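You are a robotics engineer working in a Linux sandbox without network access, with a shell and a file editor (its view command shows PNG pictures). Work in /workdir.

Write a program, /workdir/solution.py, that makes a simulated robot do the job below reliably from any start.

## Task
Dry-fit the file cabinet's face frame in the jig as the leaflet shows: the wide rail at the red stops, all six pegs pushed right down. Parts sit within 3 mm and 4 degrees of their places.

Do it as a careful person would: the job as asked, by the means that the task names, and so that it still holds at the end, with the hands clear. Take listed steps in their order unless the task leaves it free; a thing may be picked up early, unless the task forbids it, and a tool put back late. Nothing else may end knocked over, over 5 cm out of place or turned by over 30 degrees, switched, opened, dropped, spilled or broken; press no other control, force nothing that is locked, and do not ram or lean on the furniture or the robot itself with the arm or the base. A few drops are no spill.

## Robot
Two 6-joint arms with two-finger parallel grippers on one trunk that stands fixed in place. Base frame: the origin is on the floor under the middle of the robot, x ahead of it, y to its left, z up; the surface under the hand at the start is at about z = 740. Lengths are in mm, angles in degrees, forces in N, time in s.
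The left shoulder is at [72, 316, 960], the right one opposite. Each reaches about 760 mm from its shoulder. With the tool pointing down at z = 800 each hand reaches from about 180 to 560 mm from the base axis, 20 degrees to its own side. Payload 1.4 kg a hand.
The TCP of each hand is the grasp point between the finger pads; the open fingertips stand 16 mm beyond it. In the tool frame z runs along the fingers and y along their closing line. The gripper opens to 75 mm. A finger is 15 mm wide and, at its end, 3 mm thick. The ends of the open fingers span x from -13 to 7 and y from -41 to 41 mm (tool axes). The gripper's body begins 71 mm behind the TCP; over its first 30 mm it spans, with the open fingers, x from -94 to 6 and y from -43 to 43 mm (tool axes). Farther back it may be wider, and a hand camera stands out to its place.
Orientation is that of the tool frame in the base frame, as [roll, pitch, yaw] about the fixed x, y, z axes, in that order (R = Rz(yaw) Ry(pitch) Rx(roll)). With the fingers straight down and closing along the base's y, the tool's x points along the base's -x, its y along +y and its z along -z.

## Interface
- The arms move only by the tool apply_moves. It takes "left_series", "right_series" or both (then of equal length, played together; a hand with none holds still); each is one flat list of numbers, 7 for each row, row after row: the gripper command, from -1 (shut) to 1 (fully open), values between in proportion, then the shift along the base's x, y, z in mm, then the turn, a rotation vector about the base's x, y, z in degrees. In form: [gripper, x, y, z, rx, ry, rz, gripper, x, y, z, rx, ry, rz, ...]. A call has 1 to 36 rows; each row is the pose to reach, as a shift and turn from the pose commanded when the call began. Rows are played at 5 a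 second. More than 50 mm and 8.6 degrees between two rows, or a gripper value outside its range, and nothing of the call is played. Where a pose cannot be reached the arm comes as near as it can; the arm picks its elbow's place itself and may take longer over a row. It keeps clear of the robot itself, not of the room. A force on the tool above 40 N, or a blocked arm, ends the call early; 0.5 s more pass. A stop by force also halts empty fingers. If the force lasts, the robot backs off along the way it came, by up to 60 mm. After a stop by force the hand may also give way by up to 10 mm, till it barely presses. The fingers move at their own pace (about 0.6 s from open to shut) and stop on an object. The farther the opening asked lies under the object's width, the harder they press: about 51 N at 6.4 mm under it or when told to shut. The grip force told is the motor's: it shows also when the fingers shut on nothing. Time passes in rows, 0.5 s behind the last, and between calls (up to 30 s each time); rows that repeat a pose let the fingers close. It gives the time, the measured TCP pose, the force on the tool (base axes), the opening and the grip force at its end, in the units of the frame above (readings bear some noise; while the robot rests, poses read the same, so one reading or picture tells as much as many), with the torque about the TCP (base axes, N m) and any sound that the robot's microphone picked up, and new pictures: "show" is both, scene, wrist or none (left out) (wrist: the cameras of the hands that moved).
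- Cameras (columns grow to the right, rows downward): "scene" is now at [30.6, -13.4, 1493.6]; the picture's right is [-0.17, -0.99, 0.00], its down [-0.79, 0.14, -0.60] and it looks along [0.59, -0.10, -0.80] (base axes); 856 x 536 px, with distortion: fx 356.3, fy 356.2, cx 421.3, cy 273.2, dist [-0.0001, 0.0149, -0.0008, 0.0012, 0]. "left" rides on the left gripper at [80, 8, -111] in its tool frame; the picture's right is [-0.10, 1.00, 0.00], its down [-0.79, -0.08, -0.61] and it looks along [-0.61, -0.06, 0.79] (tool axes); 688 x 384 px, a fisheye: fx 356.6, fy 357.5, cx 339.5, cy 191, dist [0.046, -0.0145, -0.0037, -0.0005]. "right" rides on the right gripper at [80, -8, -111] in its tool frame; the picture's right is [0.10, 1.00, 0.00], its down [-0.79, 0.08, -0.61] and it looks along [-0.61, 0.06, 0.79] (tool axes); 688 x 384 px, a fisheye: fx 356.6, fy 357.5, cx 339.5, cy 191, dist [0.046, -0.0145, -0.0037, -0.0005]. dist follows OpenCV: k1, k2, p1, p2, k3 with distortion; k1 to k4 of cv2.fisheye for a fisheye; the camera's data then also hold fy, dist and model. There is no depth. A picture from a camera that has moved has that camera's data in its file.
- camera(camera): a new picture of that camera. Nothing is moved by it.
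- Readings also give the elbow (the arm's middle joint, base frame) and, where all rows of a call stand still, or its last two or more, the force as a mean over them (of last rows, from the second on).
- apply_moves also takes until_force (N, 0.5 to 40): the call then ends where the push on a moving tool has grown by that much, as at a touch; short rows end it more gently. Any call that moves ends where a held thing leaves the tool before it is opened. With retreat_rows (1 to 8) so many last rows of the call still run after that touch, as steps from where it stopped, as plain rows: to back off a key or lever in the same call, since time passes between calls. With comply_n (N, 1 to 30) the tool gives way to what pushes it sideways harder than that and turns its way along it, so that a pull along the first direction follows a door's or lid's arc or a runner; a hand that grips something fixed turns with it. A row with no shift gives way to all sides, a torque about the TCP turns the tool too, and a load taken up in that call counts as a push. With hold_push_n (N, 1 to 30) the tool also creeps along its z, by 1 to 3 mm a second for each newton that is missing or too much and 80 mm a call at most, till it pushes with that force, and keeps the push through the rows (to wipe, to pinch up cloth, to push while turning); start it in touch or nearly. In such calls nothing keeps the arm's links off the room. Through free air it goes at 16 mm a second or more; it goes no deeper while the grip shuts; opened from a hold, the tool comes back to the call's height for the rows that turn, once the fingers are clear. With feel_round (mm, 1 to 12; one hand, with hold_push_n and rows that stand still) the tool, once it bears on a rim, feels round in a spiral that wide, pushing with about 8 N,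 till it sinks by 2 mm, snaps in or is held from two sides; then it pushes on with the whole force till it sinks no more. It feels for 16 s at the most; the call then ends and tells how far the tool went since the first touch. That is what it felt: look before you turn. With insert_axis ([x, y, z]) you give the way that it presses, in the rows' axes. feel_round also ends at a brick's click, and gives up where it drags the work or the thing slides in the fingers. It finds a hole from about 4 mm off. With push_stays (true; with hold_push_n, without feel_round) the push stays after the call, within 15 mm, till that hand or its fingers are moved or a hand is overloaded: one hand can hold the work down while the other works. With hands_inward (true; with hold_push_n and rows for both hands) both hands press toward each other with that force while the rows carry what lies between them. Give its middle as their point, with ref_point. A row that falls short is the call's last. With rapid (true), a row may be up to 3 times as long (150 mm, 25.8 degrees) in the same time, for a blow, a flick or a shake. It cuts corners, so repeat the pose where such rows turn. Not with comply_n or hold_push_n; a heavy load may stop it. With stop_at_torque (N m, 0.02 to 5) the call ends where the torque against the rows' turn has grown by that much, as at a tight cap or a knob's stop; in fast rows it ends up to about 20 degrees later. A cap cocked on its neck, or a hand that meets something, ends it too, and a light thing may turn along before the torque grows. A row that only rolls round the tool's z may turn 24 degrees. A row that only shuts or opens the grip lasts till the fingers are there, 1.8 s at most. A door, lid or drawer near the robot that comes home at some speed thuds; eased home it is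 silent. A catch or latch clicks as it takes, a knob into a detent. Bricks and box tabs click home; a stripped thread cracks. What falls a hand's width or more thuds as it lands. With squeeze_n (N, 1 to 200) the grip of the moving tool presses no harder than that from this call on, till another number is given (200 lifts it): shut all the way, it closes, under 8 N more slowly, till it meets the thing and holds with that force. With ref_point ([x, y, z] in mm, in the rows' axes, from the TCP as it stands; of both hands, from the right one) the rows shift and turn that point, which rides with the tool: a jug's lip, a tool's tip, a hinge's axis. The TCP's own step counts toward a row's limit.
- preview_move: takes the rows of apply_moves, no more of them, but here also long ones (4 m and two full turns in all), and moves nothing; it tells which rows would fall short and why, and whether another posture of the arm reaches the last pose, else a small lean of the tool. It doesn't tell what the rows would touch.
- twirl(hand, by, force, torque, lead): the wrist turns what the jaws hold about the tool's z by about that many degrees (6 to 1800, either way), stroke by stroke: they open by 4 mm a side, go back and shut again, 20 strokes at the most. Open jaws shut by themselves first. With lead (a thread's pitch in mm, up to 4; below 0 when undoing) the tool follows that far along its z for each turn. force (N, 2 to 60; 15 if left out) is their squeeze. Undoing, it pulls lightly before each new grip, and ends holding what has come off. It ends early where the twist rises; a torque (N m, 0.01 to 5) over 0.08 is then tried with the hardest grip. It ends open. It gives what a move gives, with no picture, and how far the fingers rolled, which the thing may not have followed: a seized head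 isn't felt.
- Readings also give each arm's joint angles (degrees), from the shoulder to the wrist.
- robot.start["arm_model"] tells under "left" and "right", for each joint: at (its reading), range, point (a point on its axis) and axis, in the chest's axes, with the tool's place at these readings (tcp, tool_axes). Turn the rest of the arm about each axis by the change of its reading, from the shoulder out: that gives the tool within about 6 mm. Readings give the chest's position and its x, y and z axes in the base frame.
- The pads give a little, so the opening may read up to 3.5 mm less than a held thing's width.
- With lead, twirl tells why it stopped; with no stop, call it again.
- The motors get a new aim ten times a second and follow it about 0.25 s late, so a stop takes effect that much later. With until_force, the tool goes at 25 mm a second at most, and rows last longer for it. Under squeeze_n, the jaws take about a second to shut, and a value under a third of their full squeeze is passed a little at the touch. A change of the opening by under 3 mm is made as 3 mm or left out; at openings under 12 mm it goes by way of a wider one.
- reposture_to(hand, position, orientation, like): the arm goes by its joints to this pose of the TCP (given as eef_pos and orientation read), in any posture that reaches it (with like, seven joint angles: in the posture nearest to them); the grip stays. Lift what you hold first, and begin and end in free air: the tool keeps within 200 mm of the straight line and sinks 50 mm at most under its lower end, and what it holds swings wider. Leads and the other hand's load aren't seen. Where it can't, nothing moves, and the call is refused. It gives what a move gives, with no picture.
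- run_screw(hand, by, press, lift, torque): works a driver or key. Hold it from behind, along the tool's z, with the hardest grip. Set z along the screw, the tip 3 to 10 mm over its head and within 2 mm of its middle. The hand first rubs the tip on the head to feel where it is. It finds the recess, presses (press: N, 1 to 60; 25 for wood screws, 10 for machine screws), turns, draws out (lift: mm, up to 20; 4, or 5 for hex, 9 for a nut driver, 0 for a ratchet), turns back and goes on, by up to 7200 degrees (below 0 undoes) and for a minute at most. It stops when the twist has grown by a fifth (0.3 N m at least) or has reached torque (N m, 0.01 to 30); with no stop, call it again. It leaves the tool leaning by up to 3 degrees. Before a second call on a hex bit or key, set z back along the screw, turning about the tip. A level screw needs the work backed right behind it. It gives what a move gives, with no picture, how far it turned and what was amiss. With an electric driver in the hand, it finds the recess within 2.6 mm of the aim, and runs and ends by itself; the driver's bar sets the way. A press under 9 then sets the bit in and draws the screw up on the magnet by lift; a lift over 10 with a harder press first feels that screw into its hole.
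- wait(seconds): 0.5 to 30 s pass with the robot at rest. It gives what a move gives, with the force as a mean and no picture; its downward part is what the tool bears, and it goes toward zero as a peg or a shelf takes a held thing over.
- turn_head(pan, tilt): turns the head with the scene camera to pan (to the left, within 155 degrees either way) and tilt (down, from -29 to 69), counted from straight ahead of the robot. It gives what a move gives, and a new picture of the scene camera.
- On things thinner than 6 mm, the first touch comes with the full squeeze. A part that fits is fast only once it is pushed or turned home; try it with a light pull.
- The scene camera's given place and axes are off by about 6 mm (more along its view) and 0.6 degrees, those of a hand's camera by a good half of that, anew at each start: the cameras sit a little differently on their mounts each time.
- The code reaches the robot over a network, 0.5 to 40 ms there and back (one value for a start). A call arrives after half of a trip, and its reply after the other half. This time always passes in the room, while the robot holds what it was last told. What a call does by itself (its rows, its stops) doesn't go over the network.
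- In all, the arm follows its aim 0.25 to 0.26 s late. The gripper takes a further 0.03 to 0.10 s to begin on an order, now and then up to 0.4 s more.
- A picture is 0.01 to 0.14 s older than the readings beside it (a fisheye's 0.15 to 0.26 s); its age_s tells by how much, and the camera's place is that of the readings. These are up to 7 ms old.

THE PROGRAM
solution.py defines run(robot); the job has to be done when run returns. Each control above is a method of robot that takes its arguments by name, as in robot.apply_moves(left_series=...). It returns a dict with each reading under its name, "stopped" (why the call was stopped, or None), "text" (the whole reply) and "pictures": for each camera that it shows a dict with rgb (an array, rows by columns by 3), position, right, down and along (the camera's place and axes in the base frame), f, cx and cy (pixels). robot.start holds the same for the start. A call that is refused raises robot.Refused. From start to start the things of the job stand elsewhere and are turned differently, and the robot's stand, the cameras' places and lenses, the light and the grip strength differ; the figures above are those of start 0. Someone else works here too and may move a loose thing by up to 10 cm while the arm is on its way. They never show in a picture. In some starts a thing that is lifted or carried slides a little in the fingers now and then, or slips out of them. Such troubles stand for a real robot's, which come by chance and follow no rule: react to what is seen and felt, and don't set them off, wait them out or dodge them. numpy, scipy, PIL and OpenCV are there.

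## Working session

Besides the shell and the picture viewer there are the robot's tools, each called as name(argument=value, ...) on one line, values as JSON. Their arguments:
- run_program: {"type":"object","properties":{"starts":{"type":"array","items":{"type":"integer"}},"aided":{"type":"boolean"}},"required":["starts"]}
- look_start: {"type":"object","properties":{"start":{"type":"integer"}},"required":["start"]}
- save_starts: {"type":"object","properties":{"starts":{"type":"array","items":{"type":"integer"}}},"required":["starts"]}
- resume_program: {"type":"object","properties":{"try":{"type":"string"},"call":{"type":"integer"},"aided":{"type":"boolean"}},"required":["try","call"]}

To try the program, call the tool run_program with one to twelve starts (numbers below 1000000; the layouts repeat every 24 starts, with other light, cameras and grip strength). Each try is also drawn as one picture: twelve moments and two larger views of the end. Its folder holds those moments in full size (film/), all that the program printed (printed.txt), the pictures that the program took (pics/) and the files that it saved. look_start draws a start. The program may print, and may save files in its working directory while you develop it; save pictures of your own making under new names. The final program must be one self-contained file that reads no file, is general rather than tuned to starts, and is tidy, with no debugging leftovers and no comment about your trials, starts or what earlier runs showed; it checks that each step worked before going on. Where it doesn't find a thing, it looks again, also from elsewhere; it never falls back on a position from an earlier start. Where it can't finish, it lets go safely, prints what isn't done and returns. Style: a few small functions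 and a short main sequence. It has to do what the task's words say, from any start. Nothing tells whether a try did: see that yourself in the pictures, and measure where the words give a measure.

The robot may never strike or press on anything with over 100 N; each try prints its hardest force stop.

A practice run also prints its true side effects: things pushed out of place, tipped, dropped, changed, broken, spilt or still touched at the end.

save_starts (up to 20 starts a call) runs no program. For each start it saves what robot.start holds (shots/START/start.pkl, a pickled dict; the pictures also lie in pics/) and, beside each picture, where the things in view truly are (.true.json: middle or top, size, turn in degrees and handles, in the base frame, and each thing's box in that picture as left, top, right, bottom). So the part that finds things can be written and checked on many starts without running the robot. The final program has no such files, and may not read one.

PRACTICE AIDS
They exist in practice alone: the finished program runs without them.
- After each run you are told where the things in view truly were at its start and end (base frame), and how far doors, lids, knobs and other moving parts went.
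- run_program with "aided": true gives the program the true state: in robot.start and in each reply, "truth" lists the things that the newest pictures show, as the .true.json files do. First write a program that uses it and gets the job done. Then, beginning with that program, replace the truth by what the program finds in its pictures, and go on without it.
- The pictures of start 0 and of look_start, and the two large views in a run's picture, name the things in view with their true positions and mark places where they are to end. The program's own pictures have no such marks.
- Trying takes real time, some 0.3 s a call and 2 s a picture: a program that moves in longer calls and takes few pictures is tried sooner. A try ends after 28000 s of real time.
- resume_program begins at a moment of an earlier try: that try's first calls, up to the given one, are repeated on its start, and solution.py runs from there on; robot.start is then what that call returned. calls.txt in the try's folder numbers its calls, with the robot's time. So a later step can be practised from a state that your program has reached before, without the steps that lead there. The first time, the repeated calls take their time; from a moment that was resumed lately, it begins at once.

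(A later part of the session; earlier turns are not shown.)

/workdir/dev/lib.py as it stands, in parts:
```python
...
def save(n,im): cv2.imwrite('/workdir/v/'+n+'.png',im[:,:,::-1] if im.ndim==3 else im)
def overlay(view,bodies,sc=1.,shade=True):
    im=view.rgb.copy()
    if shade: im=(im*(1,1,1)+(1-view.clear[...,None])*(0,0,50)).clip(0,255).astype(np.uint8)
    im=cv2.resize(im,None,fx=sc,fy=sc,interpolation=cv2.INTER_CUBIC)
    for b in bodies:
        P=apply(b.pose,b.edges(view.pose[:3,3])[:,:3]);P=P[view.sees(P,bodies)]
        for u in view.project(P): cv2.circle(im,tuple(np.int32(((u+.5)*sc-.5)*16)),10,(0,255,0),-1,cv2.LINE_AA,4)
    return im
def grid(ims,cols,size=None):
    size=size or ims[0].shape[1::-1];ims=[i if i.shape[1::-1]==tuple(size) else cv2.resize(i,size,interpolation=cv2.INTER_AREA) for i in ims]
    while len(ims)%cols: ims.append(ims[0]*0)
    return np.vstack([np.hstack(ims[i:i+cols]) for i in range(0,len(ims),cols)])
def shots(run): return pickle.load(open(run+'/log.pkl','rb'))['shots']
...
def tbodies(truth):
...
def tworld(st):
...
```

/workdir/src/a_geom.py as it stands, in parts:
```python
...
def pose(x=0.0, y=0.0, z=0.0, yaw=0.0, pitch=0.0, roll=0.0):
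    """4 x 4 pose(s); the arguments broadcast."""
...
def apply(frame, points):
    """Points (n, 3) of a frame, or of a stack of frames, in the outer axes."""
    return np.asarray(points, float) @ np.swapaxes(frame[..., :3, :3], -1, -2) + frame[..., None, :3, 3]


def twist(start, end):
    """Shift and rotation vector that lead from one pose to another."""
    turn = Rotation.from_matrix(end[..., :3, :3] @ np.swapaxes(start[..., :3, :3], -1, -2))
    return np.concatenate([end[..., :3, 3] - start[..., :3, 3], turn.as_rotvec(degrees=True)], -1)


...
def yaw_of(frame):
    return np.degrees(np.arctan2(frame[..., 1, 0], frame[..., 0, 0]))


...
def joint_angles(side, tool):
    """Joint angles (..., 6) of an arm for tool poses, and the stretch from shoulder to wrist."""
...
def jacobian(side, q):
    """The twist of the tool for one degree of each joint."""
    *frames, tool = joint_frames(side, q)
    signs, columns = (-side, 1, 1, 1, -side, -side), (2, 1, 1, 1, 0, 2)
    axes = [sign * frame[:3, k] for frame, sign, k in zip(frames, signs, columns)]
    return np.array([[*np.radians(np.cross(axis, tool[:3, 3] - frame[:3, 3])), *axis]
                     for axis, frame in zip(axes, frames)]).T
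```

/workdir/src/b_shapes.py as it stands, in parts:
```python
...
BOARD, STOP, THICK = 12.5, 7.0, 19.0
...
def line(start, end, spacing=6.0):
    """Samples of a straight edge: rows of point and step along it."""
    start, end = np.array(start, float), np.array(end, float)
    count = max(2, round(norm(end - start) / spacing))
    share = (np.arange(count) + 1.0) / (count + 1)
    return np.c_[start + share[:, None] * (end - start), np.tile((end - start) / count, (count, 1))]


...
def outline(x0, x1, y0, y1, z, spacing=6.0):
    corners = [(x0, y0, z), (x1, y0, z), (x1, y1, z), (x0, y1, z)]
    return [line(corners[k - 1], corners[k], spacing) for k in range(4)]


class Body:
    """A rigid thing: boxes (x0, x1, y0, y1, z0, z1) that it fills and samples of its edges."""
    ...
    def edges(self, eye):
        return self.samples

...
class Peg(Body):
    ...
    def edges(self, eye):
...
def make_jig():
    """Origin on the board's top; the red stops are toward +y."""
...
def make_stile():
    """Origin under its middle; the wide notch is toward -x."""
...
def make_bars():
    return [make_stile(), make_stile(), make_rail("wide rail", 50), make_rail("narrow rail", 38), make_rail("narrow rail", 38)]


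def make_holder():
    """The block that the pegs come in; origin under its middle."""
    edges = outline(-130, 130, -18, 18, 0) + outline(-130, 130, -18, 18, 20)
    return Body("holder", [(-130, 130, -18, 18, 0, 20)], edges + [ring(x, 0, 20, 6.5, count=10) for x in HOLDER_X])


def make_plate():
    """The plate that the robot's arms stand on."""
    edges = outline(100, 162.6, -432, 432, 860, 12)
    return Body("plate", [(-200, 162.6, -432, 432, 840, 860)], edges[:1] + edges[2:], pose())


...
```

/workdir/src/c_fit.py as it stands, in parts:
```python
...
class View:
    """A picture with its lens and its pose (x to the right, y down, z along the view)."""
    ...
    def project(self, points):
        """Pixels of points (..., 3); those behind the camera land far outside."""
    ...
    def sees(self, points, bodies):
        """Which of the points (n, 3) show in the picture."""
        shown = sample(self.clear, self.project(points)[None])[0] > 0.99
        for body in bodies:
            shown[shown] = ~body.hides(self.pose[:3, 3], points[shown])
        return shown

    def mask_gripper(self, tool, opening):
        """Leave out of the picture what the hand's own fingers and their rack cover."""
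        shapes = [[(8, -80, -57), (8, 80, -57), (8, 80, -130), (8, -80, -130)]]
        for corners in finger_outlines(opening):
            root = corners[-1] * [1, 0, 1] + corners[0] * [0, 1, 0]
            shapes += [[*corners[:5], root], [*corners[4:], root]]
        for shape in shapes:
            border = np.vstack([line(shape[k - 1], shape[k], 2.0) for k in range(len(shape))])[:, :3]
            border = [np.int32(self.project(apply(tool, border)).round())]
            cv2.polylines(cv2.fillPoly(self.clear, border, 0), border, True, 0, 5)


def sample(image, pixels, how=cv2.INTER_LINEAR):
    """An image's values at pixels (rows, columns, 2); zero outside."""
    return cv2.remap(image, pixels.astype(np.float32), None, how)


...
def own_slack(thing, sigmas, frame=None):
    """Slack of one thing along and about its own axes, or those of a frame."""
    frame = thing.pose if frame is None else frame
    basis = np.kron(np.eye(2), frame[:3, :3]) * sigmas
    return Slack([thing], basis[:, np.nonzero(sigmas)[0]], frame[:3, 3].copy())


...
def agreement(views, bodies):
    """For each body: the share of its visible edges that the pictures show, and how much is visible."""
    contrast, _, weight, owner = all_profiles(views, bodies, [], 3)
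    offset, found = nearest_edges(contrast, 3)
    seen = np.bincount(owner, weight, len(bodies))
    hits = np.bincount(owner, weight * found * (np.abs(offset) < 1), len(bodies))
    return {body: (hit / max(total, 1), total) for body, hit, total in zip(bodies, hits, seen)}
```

View /workdir/v/a.png

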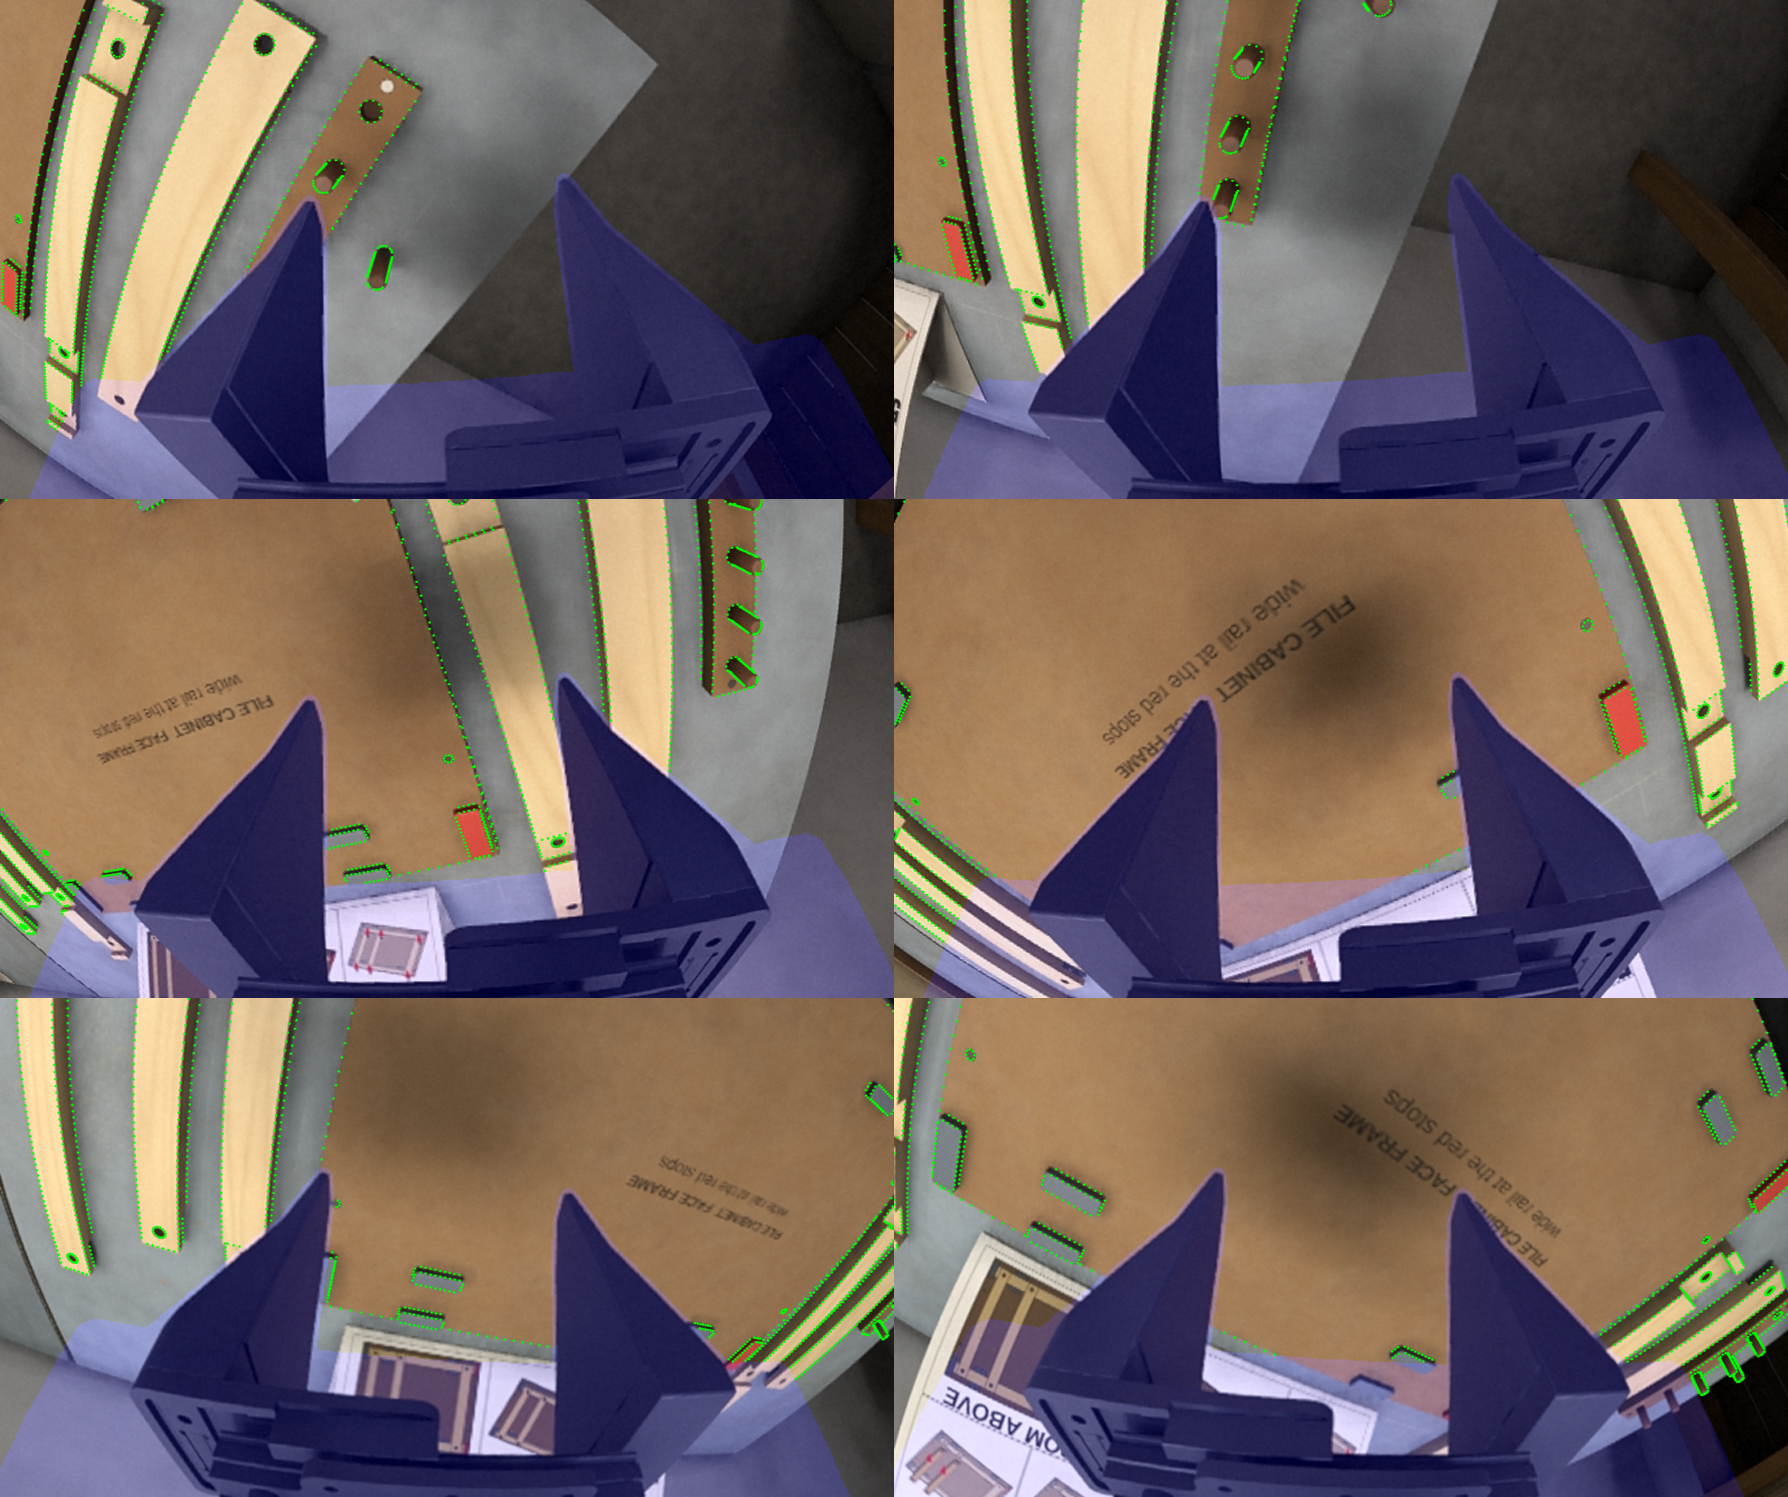

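```bash
cd /workdir; sed -i 's/shapes = \[\[(8, -80, -57), (8, 80, -57), (8, 80, -130), (8, -80, -130)\]\]/shapes = [[(7, -70, -65), (7, 70, -65), (7, 70, -130), (7, -70, -130)]]/' src/c_fit.py
cat > /tmp/t4.py <<'E'
import sys;sys.path.insert(0,'/workdir/dev')
from lib import *
D=pickle.load(open('dev/wfits.pkl','rb'))
def H(d,mode):
    s=SIDE[d['h']];q,_=joint_angles(s,d['R']);J=jacobian(s,q);R=d['R'][:3,:3]
    Z=np.zeros((3,3));sh=np.array([60,300*s,960.])
    base=np.vstack([np.eye(3),Z]);rot=np.vstack([np.radians(np.cross(np.eye(3),d['R'][:3,3]-sh)).T,np.eye(3)])
    tl=np.vstack([R,Z]);tr=np.vstack([Z,R])
    parts=dict(j=J*2,b=base*12,r=rot*1.,t=tl*2,u=tr*.4,T=tl*12)
    return np.hstack([parts[m] for m in mode])
N=np.array([.6,.6,.6,.15,.15,.15])
for mode in ('jbu','jbtu','jbTu','jTu','jbrtu'):
    res=[];xs=[];pr=[]
    for st in sorted({d['st'] for d in D}):
        ds=[d for d in D if d['st']==st and d['h']=='left']
        A=np.vstack([H(d,mode)/N[:,None] for d in ds]);y=np.concatenate([twist(d['R'],d['T'])/N for d in ds])
        x=np.linalg.solve(A.T@A+np.eye(A.shape[1]),A.T@y);res.append((y-A@x).reshape(-1,6)*N);xs.append(x)
        for k in (3,0):
            m=np.arange(24)//6!=k;x=np.linalg.solve(A[m].T@A[m]+np.eye(A.shape[1]),A[m].T@y[m]);pr.append((y-A@x)[~m]*N)
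    print(mode,np.sqrt(np.mean(np.vstack(res)**2,0)),'pred',np.sqrt(np.mean(np.array(pr)**2,0)))
    if mode in('jbtu','jTu'): print(np.array(xs))
E
python3 /tmp/t4.py
```

```text
jbu [0.4  0.5  0.88 0.31 0.27 0.09] pred [1.54 1.53 1.71 0.54 0.52 0.15]
jbtu [0.39 0.49 0.85 0.3  0.27 0.09] pred [1.51 1.55 1.71 0.54 0.52 0.15]
[[ 0.16  0.52 -0.34 -1.71  1.15  0.08 -1.25 -0.21  0.57  0.76 -0.42  0.31 -0.23 -2.45  0.05]
 [-0.28  0.17 -1.17 -0.45 -0.46  1.81 -1.16  0.34 -0.6   0.01 -0.89 -0.32 -1.32 -2.11 -0.23]
 [-0.05  0.32 -0.14  1.02  0.65 -0.14  0.55 -0.03  0.03 -1.28 -1.4  -0.1   0.24 -1.06  0.24]
 [-0.33  0.12 -0.63 -0.3  -0.62  0.89 -0.71  0.32 -0.3  -0.32 -0.93 -0.08 -0.85 -2.15 -0.03]
 [-0.35  0.45 -0.43  0.28 -0.57 -1.98 -0.12 -0.02  0.08 -0.97 -1.26 -0.11  0.05 -1.86  0.59]
 [-0.18  0.48 -0.4  -0.98 -0.81  0.53 -0.83  0.33  0.36  0.01 -0.5   0.26  0.11 -1.43 -0.03]
 [-0.05  0.09 -0.76 -0.61  0.24 -1.02 -0.9  -0.17 -0.37  0.22 -0.12 -0.06 -0.12 -1.11  0.22]
 [-0.21  0.33 -1.02 -0.79 -0.99 -0.39 -1.14  0.19 -0.2   1.03  0.06 -0.13 -0.31 -1.94  0.07]
 [ 0.05  0.25  0.18  0.23  0.68  0.14  0.51 -0.26  0.3   0.73  0.01 -0.09 -1.41 -1.56 -0.03]
 [-0.41  0.06 -0.36  1.08 -0.35 -0.21  0.39 -0.08 -0.46 -0.78 -0.85 -0.38 -1.85 -1.9   0.17]]
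jbTu [0.4  0.48 0.81 0.28 0.26 0.09] pred [1.64 1.62 1.76 0.51 0.5  0.15]
jTu [1.62 2.65 1.54 0.4  0.31 0.09] pred [3.67 5.31 2.47 0.58 0.54 0.14]
[[ 1.22  0.82 -5.52  1.98  1.2   1.07  3.01  0.81  2.83  0.66  3.27 -0.23]
 [ 0.99  0.96 -2.76 -0.61 -0.58  2.99  2.39  1.54  0.8  -1.28  2.52 -0.64]
 [-0.76  0.03  1.92 -0.18  0.79 -0.84 -1.57 -1.06 -1.2   0.59 -3.89  0.2 ]
 [ 0.48  0.61 -1.56 -0.39 -0.72  1.62  1.36  1.02  0.41 -1.    0.43 -0.35]
 [-0.38  0.43 -0.48  0.31 -0.47 -2.05 -0.04 -0.31 -0.04  0.56 -1.74  0.42]
 [ 0.79  0.92 -2.2  -0.27 -0.97  1.44  1.73  1.31  0.48 -0.21  1.76 -0.32]
 [ 0.69  0.39 -3.83  1.32  0.29 -0.32  2.    0.57  2.2   0.54  2.86  0.05]
 [ 1.01  0.99 -3.76  0.25 -1.13  0.76  2.7   1.52  1.4  -0.39  3.13 -0.19]
 [-0.62 -0.08  0.76  0.3   0.82 -0.49 -0.82 -1.01 -0.37 -0.97 -3.12  0.12]
 [-0.92 -0.07  1.43 -0.2  -0.22 -0.71 -1.1  -0.81 -0.74 -1.47 -3.81  0.16]]
jbrtu [0.41 0.49 0.49 0.11 0.15 0.09] pred [1.43 1.54 1.29 0.21 0.28 0.14]
```

```bash
cd /workdir; cat > /tmp/t5.py <<'E'
import sys;sys.path.insert(0,'/workdir/dev')
from lib import *
D=pickle.load(open('dev/wfits.pkl','rb'));rng=np.random.default_rng(0)
def feats(v):
    rgb=np.log(cv2.GaussianBlur(v.rgb.astype(np.float32),(0,0),.7)+10)
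    return np.dstack([rgb[...,0]-rgb[...,1],rgb[...,1]-rgb[...,2],rgb[...,0]])
for st in (0,2,3,5,6,7,8,9,10,11):
    S=shots(f'runs/009_start{st}');J,H=tworld(st);B=tbodies(S[0]['truth']);W=[J,H,make_plate()]+B
    for k in (0,3):
        v=View(S[k]['pic'])
        if k: d=[d for d in D if d['st']==st and d['k']==k][0];v.pose=d['view'];v.mask_gripper(d['T'],75)
        else: fit([v],W,[own_slack(v,[4,4,6,.4,.4,.4])],2)
        F=feats(v)
        def col(P): P=P[v.sees(P,W)];return sample(F,v.project(P)[None])[0]
        U=lambda a,b,z:np.c_[rng.uniform(-a,a,400),rng.uniform(-b,b,400),np.full(400,z)]
        bd=np.median(col(apply(J.pose,U(130,240,0))),0)
        o={}
        o['map']=np.vstack([col(apply(b.pose,U(150,12,19))) for b in B if b.name!='peg'])
        o['hol']=col(apply(H.pose,U(125,14,20)))
        o['tab']=col(apply(H.pose,U(125,14,0)+[0,50,0]))
        P=[]
        for b in B:
            if b.name=='peg':
                e=apply(inv(b.pose),[v.pose[:3,3]])[0];e=e[:2]/norm(e[:2])*6;P.append(apply(b.pose,[(*e,z) for z in range(0,19,2)]))
        o['peg']=col(np.vstack(P))
        print(st,k,bd,*[f"{n}{np.median(c-bd,0)}" for n,c in o.items()],'sd',o['map'].std(0),o['peg'].std(0)[:2])
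E
python3 /tmp/t5.py
```

```text
0 0 [0.23 0.33 4.99] map[-0.11 -0.05  0.39] hol[ 0.02  0.   -0.27] tab[-0.28 -0.33 -0.18] peg[ 0.11  0.   -0.93] sd [0.01 0.02 0.08] [0.04 0.07]
0 3 [0.22 0.31 5.2 ] map[-0.17 -0.11  0.2 ] hol[ 0.03  0.03 -0.14] tab[-0.26 -0.32 -0.09] peg[ 0.13 -0.01 -0.78] sd [0.05 0.05 0.11] [0.01 0.02]
2 0 [0.23 0.31 5.19] map[-0.12 -0.07  0.36] hol[ 0.03  0.   -0.2 ] tab[-0.27 -0.33 -0.21] peg[ 0.1  -0.06 -0.85] sd [0.02 0.02 0.08] [0.12 0.12]
2 3 [0.22 0.28 5.48] map[-0.22 -0.21  0.1 ] hol[ 0.02  0.04 -0.11] tab[-0.26 -0.31 -0.13] peg[ 0.13 -0.02 -0.77] sd [0.01 0.07 0.04] [0.13 0.1 ]
3 0 [0.26 0.32 5.01] map[-0.1  -0.05  0.41] hol[ 0.01  0.01 -0.22] tab[-0.29 -0.33 -0.18] peg[ 0.11 -0.02 -0.83] sd [0.01 0.02 0.1 ] [0.02 0.04]
3 3 [0.25 0.33 5.18] map[-0.1  -0.06  0.32] hol[ 0.04  0.02 -0.19] tab[-0.26 -0.33 -0.14] peg[ 0.14 -0.02 -0.82] sd [0.04 0.04 0.15] [0.01 0.02]
5 0 [0.19 0.25 4.94] map[-0.1  -0.05  0.43] hol[ 0.01  0.01 -0.25] tab[-0.29 -0.33 -0.22] peg[ 0.13  0.02 -0.95] sd [0.01 0.01 0.09] [0.04 0.08]Traceback (most recent call last):
  File "/tmp/t5.py", line 18, in <module>
    o['map']=np.vstack([col(apply(b.pose,U(150,12,19))) for b in B if b.name!='peg'])
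                        ~~~^^^^^^^^^^^^^^^^^^^^^^^^^^^^
  File "/tmp/t5.py", line 14, in col
    def col(P): P=P[v.sees(P,W)];return sample(F,v.project(P)[None])[0]
                                        ~~~~~~^^^^^^^^^^^^^^^^^^^^^^
  File "/workdir/src/c_fit.py", line 53, in sample
    return cv2.remap(image, pixels.astype(np.float32), None, how)
           ~~~~~~~~~^^^^^^^^^^^^^^^^^^^^^^^^^^^^^^^^^^^^^^^^^^^^^
cv2.error: OpenCV(4.12.0) /io/opencv/modules/imgproc/src/imgwarp.cpp:1703: error: (-215:Assertion failed) !_map1.empty() in function 'remap'
```

```bash
cd /workdir; python3 - <<'E'
s=open('src/c_fit.py').read()
s=s.replace('''    """An image's values at pixels (rows, columns, 2); zero outside."""
    return cv2.remap(image, pixels.astype(np.float32), None, how)''','''    """An image's values at pixels (..., 2); zero outside."""
    count = pixels.size // 2
    rows = np.resize(pixels.astype(np.float32), (count // 256 + 1, 256, 2))
    values = cv2.remap(image, rows, None, how)
    return values.reshape(-1, *image.shape[2:])[:count].reshape(pixels.shape[:-1] + image.shape[2:])''')
s=s.replace("sample(self.clear, self.project(points)[None])[0] > 0.99","sample(self.clear, self.project(points)) > 0.99")
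open('src/c_fit.py','w').write(s)
E
sed -i 's/sample(F,v.project(P)\[None\])\[0\]/sample(F,v.project(P))/; s/^        print(st,k,bd/        o["top"]=col(np.vstack([apply(b.pose,[(0,0,20)]) for b in B if b.name=="peg"]))\n        print(st,k,bd/; s/,.sd.,o\[.map.\].std(0),o\[.peg.\].std(0)\[:2\]//' /tmp/t5.py; python3 /tmp/t5.py 2>&1 | sed 's/  */ /g; s/\[ /[/g; s/0\././g'
```

```text
0 0 [.23 .33 4.99] map[-.11 -.05 .39] hol[.02 . -.27] tab[-.28 -.33 -.18] peg[.11 . -.93] top[-.01 -.16 -.36]
0 3 [.22 .31 5.2 ] map[-.17 -.11 .2 ] hol[.03 .03 -.14] tab[-.26 -.32 -.09] peg[.13 -.01 -.78] top[.08 -.1 -.2 ]
2 0 [.23 .31 5.19] map[-.12 -.07 .36] hol[.03 . -.2 ] tab[-.27 -.33 -.21] peg[.1 -.06 -.85] top[-.01 -.18 -.36]
2 3 [.22 .28 5.48] map[-.22 -.21 .1 ] hol[.02 .04 -.11] tab[-.26 -.31 -.13] peg[.13 -.02 -.77] top[.08 -.07 -.25]
3 0 [.26 .32 5.01] map[-.1 -.05 .41] hol[.01 .01 -.22] tab[-.29 -.33 -.18] peg[.11 -.02 -.83] top[.01 -.14 -.29]
3 3 [.25 .33 5.18] map[-.1 -.06 .32] hol[.04 .02 -.19] tab[-.26 -.33 -.14] peg[.14 -.02 -.82] top[.08 -.1 -.2 ]
5 0 [.19 .25 4.94] map[-.1 -.05 .43] hol[.01 .01 -.25] tab[-.29 -.33 -.22] peg[.13 .02 -.95] top[-. -.14 -.38]
5 3 [.15 .26 5.31] map[-.08 -.05 .1 ] hol[.04 .03 -.29] tab[-.26 -.32 -.24] peg[.15 -. -.99] top[.08 -.11 -.28]
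6 0 [.23 .31 5.1 ] map[-.11 -.06 .38] hol[.03 .01 -.2 ] tab[-.28 -.33 -.17] peg[.12 -.02 -.84] top[-.02 -.18 -.35]
6 3 [.24 .32 5.31] map[-.2 -.12 .26] hol[.03 .03 -.14] tab[-.26 -.33 -.15] peg[.13 -.03 -.83] top[.09 -.09 -.23]
7 0 [.16 .26 5.05] map[-.11 -.06 .41] hol[.03 .01 -.22] tab[-.28 -.33 -.19] peg[.13 -.01 -.87] top[.02 -.16 -.32]
7 3 [.22 .3 5.33] map[-.2 -.11 .21] hol[.02 .03 -.13] tab[-.26 -.32 -.11] peg[.15 -.01 -.74] top[.08 -.08 -.18]
8 0 [.3 .35 5.03] map[-.11 -.04 .4 ] hol[.01 .01 -.19] tab[-.29 -.33 -.19] peg[.09 -.04 -.86] top[-.02 -.16 -.33]
8 3 [.26 .37 5.2 ] map[-.17 -.09 .36] hol[.04 .02 -.18] tab[-.26 -.34 -.16] peg[.13 -.04 -.81] top[.09 -.11 -.26]
9 0 [.22 .35 4.86] map[-.11 -.05 .4 ] hol[.01 . -.26] tab[-.29 -.33 -.19] peg[.11 -.05 -.93] top[.01 -.16 -.34]
9 3 [.3 .41 5.33] map[-.17 -.09 .23] hol[.04 .02 -.17] tab[-.26 -.34 -.15] peg[.14 -.03 -.83] top[.09 -.11 -.25]
10 0 [.29 .38 5.12] map[-.11 -.05 .4 ] hol[.01 .01 -.28] tab[-.28 -.33 -.23] peg[.12 -.02 -.98] top[.01 -.14 -.37]
10 3 [.25 .36 5.32] map[-.19 -.12 .23] hol[.04 .02 -.25] tab[-.26 -.33 -.21] peg[.13 -.05 -.97] top[.08 -.11 -.3 ]
11 0 [.26 .31 5.07] map[-.11 -.05 .4 ] hol[.03 .01 -.19] tab[-.28 -.33 -.19] peg[.1 -.04 -.83] top[. -.15 -.34]
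11 3 [.25 .32 5.35] map[-.23 -.16 .23] hol[.02 .04 -.11] tab[-.26 -.32 -.12] peg[.13 -.03 -.81] top[.09 -.09 -.23]
```

```bash
cd /workdir; cat > src/d_find.py <<'E'


# ---------------------------------------------------------------- finding things

CELL = 3.0
GRID = np.moveaxis(np.mgrid[60:930:CELL, -810:810:CELL], 0, -1)


def colours(view):
    """Warmth (red over blue), redness (red and blue over green) and brightness of each pixel."""
    red, green, blue = np.moveaxis(np.log(cv2.GaussianBlur(view.rgb.astype(np.float32), (0, 0), 0.7) + 10), 2, 0)
    return np.dstack([red - blue, red + blue - 2 * green, red])


def board_colour(view, jig, bodies):
    """The colour of the jig's board in this picture; all other colours are counted from it."""
    spots = apply(jig.pose, [(x, y, 0) for x in range(-140, 141, 20) for y in range(-260, 261, 20)])
    return np.median(sample(colours(view), view.project(spots[view.sees(spots, bodies)])), 0)


def from_above(view, image, z):
    """An image laid out on the grid at this height."""
    return sample(np.float32(image), view.project(np.dstack([GRID, np.full(GRID.shape[:2], z)])))


def find_jig(view, plate):
    """The jig, by its two red stops. Also sets the view's pose right."""
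    red = np.uint8(from_above(view, colours(view)[..., 1] > 0.4, TABLE + BOARD + STOP) > 0.5)
    _, _, sizes, centres = cv2.connectedComponentsWithStats(red)
    spots = GRID[0, 0] + CELL * centres[1:, ::-1][sizes[1:, 4] > 25]
    told = view.pose
    for a, b in itertools.permutations(spots, 2):
        if abs(norm(a - b) - 2 * STILE_X) < 40:
            jig, view.pose = make_jig(), told
            jig.pose = pose(*(a + b) / 2, TABLE + BOARD, np.degrees(np.arctan2(*(a - b)[::-1]))) @ pose(y=-256.5)
            slacks = [own_slack(jig, [12, 12, 0, 0, 0, 1.5]), own_slack(view, [4, 4, 6, 0.4, 0.4, 0.4])]
            if fit([view], [jig, plate], slacks, 3)[jig][0] > 0.65:
                return jig
    view.pose = told
    return None


def best_oblongs(plan, length, width, count):
    """Poses of the oblongs of this size that stand out best in a plan of values from -1 to 1."""
    rows, columns = np.nonzero(cv2.blur(plan, (7, 7)) > 0.7)
    if not len(rows):
        return []
    inside = [(u * length / 2, v * width / 3, 0) for u in np.linspace(-0.97, 0.97, 21) for v in (-1, 1)]
    around = [(u * length / 2, v * (width / 2 + 6), 0) for u in np.linspace(-1, 1, 7) for v in (-1, 1)]
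    around += [(u * (length / 2 + 6), 0, 0) for u in (-1, 1)]
    weights = np.r_[np.full(len(inside), 1 / len(inside)), np.full(len(around), -0.3 / len(around))]
    rng, found = np.random.default_rng(0), []

    def scores(guesses):
        cells = (apply(pose(*guesses.T[:2], 0, guesses[:, 2]), inside + around)[..., :2] - GRID[0, 0]) / CELL
        return sample(plan, cells[..., ::-1]) @ weights

    picks = rng.integers(len(rows), size=20000)
    guesses = np.c_[GRID[rows[picks], columns[picks]], rng.uniform(-90, 90, len(picks))]
    rated = scores(guesses)
    while len(found) < count and rated.max() > 0:
        best = guesses[rated.argmax()]
        for scale in (1, 0.5, 0.25, 0.12):
            near = pose(*best[:2], 0, best[2]) @ pose(*(rng.normal(size=(3, 400)) * scale * [[40], [5], [0]]))
            near = np.vstack([best, np.c_[near[:, :2, 3], best[2] + rng.normal(size=400) * scale * 2]])
            best = near[scores(near).argmax()]
        found.append(pose(*best[:2], TABLE, best[2]))
        local = apply(inv(found[-1]), guesses * [1, 1, 0])
        rated[(np.abs(local[:, 0]) < length / 2) & (np.abs(local[:, 1]) < width / 2 + 5)] = 0
    return found


def find_bar(view, tint, bar, known):
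    """Set the pose of a bar, or of the holder, that lies somewhere apart from the known things."""
    warmth, redness, light = np.moveaxis(colours(view) - tint, 2, 0)
    if bar.name == "holder":
        wood = (np.abs(warmth) < 0.25) & (light < 0.05)
    else:
        wood = (warmth > -0.45) & (warmth + redness < -0.1) & (light > 0.05)
    plan = from_above(view, np.where(wood, 1, np.where(light < -0.7, 0, -1)), TABLE + THICK + 3)
    for body in known:
        if body.name != "jig" or bar.name == "holder":
            corners = apply(body.pose, [(x, y, 0) for x, y in itertools.product(*zip(body.low[0, :2], body.high[0, :2]))])
            cv2.fillConvexPoly(plan, np.int32((corners[[0, 1, 3, 2], :2] - GRID[0, 0]) / CELL)[:, ::-1].copy(), 0)
    best, starts = (0.72, None), best_oblongs(plan, 2 * bar.high[0, 0], bar.width, 5)
    for start, turn in itertools.product(starts, (0, 180) if bar.name == "stile" else (0,)):
        bar.pose = start @ pose(yaw=turn)
        if fit([view], known + [bar], [own_slack(bar, [8, 5, 0, 0, 0, 1])])[bar][0] > 0.4:
            best = max(best, (agreement([view], known + [bar])[bar][0], bar.pose), key=lambda pair: pair[0])
    bar.pose = best[1]
    return best[0]
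E
cat > /tmp/t6.py <<'E'
import sys;sys.path.insert(0,'/workdir/dev')
from lib import *
for st in (0,2,3,5,6,7,8,9,10,11):
    S=shots(f'runs/009_start{st}');J,H=tworld(st);B=tbodies(S[0]['truth']);v=View(S[0]['pic'])
    t=time.time();P=make_plate();j=find_jig(v,P);print(st,twist(J.pose,j.pose)[[0,1,5]],round(time.time()-t,1))
    tint=board_colour(v,j,[P]);K=[j,P]
    for b in make_bars()+[make_holder()]:
        t=time.time();a=find_bar(v,tint,b,K)
        if b.pose is None: print('   lost',b.name);continue
        c=min((c for c in B+[H] if c.name==b.name),key=lambda c:norm(c.pose[:3,3]-b.pose[:3,3]));e=twist(c.pose,b.pose)[[0,1,5]]
        if b.name!='stile': e[2]=(e[2]+90)%180-90
        print('   ',b.name[:4],e,round(a,2),round(time.time()-t,1),end='');K.append(b)
    print()
E
python3 /tmp/t6.py | sed 's/  */ /g'
```

```text
0 [-0.63 5.79 -0.06] 1.2
 stil [-1.17 5.92 0.57] 0.98 2.7 stil [ 0.12 5.92 -0.36] 0.8 2.4 wide [ 0.32 6.03 -0.39] 0.9 1.2 narr [-0.37 6.91 0.34] 0.99 1.0 narr [-0.84 6.74 0.49] 0.94 0.6 hold [-0.5 5.35 0.04] 0.97 2.8
2 [0.32 1.84 0. ] 1.0
 stil [0.29 1.84 0.38] 0.96 2.5 stil [ 0.38 2. -0.37] 0.93 2.7 wide [0.85 0.68 0.33] 0.92 1.2 narr [ 0.93 1.76 -0.44] 0.91 1.0 narr [ 0.48 2.18 -0.49] 0.9 0.6 hold [-0.15 -0.95 0.12] 0.95 2.8
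3 [-0.23 -8.31 0.06] 0.8
 stil [ 0.5 -8.74 0.1 ] 0.99 2.1 stil [-0.36 -8.67 -0.52] 0.93 2.3 wide [-0.17 -9.98 -0.25] 0.9 1.1 narr [ 0.27 -8.9 -0.17] 0.98 0.9 narr [ 0.3 -9.14 -0.45] 0.96 0.5 hold [ -1.05 -11.09 0.01] 0.92 2.6
5 [-0.38 0.88 0.03] 1.0
 stil [-0.15 0.27 0.15] 0.9 2.3 lost stile
 wide [-0.06 -0.09 -0.04] 0.9 1.3 narr [-1.18 0.47 -0.34] 0.96 1.4 narr [ 0.01 1.12 -0.31] 0.95 1.7 hold [-0.18 -0.9 -0.01] 0.98 1.9
6 [ 0.4 1.12 -0.02] 0.8
 stil [-0.07 1.42 -0.21] 0.93 2.1 stil [ 0.44 1.83 -0.31] 0.92 2.5 wide [-0.36 0.5 0.06] 0.96 1.2 narr [0.78 1.11 0.11] 0.95 0.9 narr [1.15 1.23 0.43] 0.93 0.6 hold [-0.06 -1.14 0.09] 0.76 2.9
7 [ 0.65 1.5 -0.04] 1.0
 stil [ 1.24 1.88 -0.35] 0.97 2.3 stil [ 0.66 2.35 -0.51] 0.95 2.6 wide [ 2.02 1.73 -0.09] 0.9 1.2 narr [ 0.44 2.8 -0.06] 0.92 0.9 narr [ 0.66 2.47 -0.21] 0.92 0.5 hold [ 0.24 -0.05 0.09] 0.74 2.6
8 [0.23 0.17 0.01] 1.0
 stil [ 0.07 -0.03 0.06] 0.94 2.6 stil [-0.02 0.81 -0.15] 0.93 2.6 wide [-0.14 -0.45 0.24] 0.9 1.4 narr [0.45 1.37 0.2 ] 0.91 1.1 narr [ 0.65 0.92 -0.11] 0.91 0.6 hold [-0.15 -2.27 0.11] 0.79 3.0
9 [-0.43 1.92 0.02] 1.1
 stil [0.39 2.36 0.21] 0.99 2.8 stil [-0.09 1.14 -0.09] 0.94 2.9 wide [-0.33 1.01 0.02] 0.9 1.3 narr [0.2 1.54 0.26] 0.96 1.0 narr [ 0.46 1.73 -0.09] 0.96 0.6 hold [-1.2 -0.48 0.07] 0.96 2.7
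10 [-0.92 1.48 -0.02] 1.1
 stil [-1.13 1.53 -0.35] 0.97 2.9 stil [-0.38 1.13 0.46] 0.91 2.9 wide [-1.18 0.79 -0.42] 0.9 1.3 narr [-0.65 2.43 -0.11] 0.97 1.1 narr [-0.55 1.41 -0.25] 0.94 0.6 hold [-0.78 -0.09 -0.02] 0.91 3.1
11 [-0.57 -2.92 0.01] 1.1
 stil [-0.12 -2.4 -0.09] 0.97 2.8 stil [-0.17 -3.44 0.24] 0.96 2.8 wide [-1.01 -3.67 -0. ] 0.9 1.3 narr [ 0.1 -2.55 -0.51] 0.91 1.0 narr [-0.1 -3.36 0.38] 0.91 0.6 hold [-0.89 -5.55 0.13] 0.77 2.9
```

```bash
cd /workdir; python3 - <<'E'
s=open('src/b_shapes.py').read()
s=s.replace('''    edges = outline(100, 162.6, -432, 432, 860, 12)
    return Body("plate", [(-200, 162.6, -432, 432, 840, 860)], edges[:1] + edges[2:], pose())''','''    edges = [line((162.6, -432, 860), (162.6, 432, 860), 12)] + [line((110, y, 860), (162.6, y, 860)) for y in (432, -432)]
    return Body("plate", [(-200, 162.6, -432, 432, 840, 860)], edges, pose())''')
open('src/b_shapes.py','w').write(s)
E
cat > /tmp/t7.py <<'E'
import sys;sys.path.insert(0,'/workdir/dev')
from lib import *
st=5
S=shots(f'runs/009_start{st}');J,H=tworld(st);B=tbodies(S[0]['truth']);v=View(S[0]['pic'])
P=make_plate();j=find_jig(v,P);tint=board_colour(v,j,[P]);K=[j,P]
warmth, redness, light = np.moveaxis(colours(v) - tint, 2, 0)
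wood = (warmth > -0.45) & (warmth + redness < -0.1) & (light > 0.05)
plan = from_above(v, np.where(wood, 1, np.where(light < -0.7, 0, -1)), TABLE + THICK + 3)
print([(b.name,b.pose[:2,3],yaw_of(b.pose)) for b in B[:2]])
for s in best_oblongs(plan,490,38,6):
    for t in (0,180):
        b=make_stile();b.pose=s@pose(yaw=t);a=fit([v],K+[b],[own_slack(b,[8,5,0,0,0,1])])[b];print(s[:2,3],b.pose[:2,3],yaw_of(b.pose).round(1),np.round(a,2))
save('a',grid([overlay(v,B,1.5),np.dstack([np.uint8(plan[::-1,::-1]*127+127)]*3)],1))
E
python3 /tmp/t7.py
```

```text
[('stile', array([403., 243.]), np.float64(3.0000000000000004)), ('stile', array([ 384., -399.]), np.float64(-2.0))]
[427.2  242.25] [402.85 242.98] 3.2 [  0.91 139.05]
[427.2  242.25] [415.06 243.6 ] -176.9 [  0.68 143.35]
[ 408.43 -395.27] [ 415.21 -399.04] -1.4 [  0.67 144.5 ]
[ 408.43 -395.27] [ 395.9  -398.55] 178.6 [  0.72 140.13]
[ 352.77 -467.64] [ 351.84 -467.47] -2.3 [  0.71 125.84]
[ 352.77 -467.64] [ 343.69 -467.16] 177.7 [  0.67 125.48]
[ 432.48 -583.72] [ 419.84 -584.13] -5.3 [  0.61 164.1 ]
[ 432.48 -583.72] [ 431.98 -585.24] 174.7 [  0.62 164.32]
[454.12 325.54] [457.69 320.62] -2.0 [  0.51 152.54]
[454.12 325.54] [447.48 321.03] 178.0 [  0.49 156.16]
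[902.28 -87.74] [903.97 -89.8 ] 10.6 [  0.36 102.42]
[902.28 -87.74] [910.16 -90.18] -169.2 [  0.41 103.15]
```

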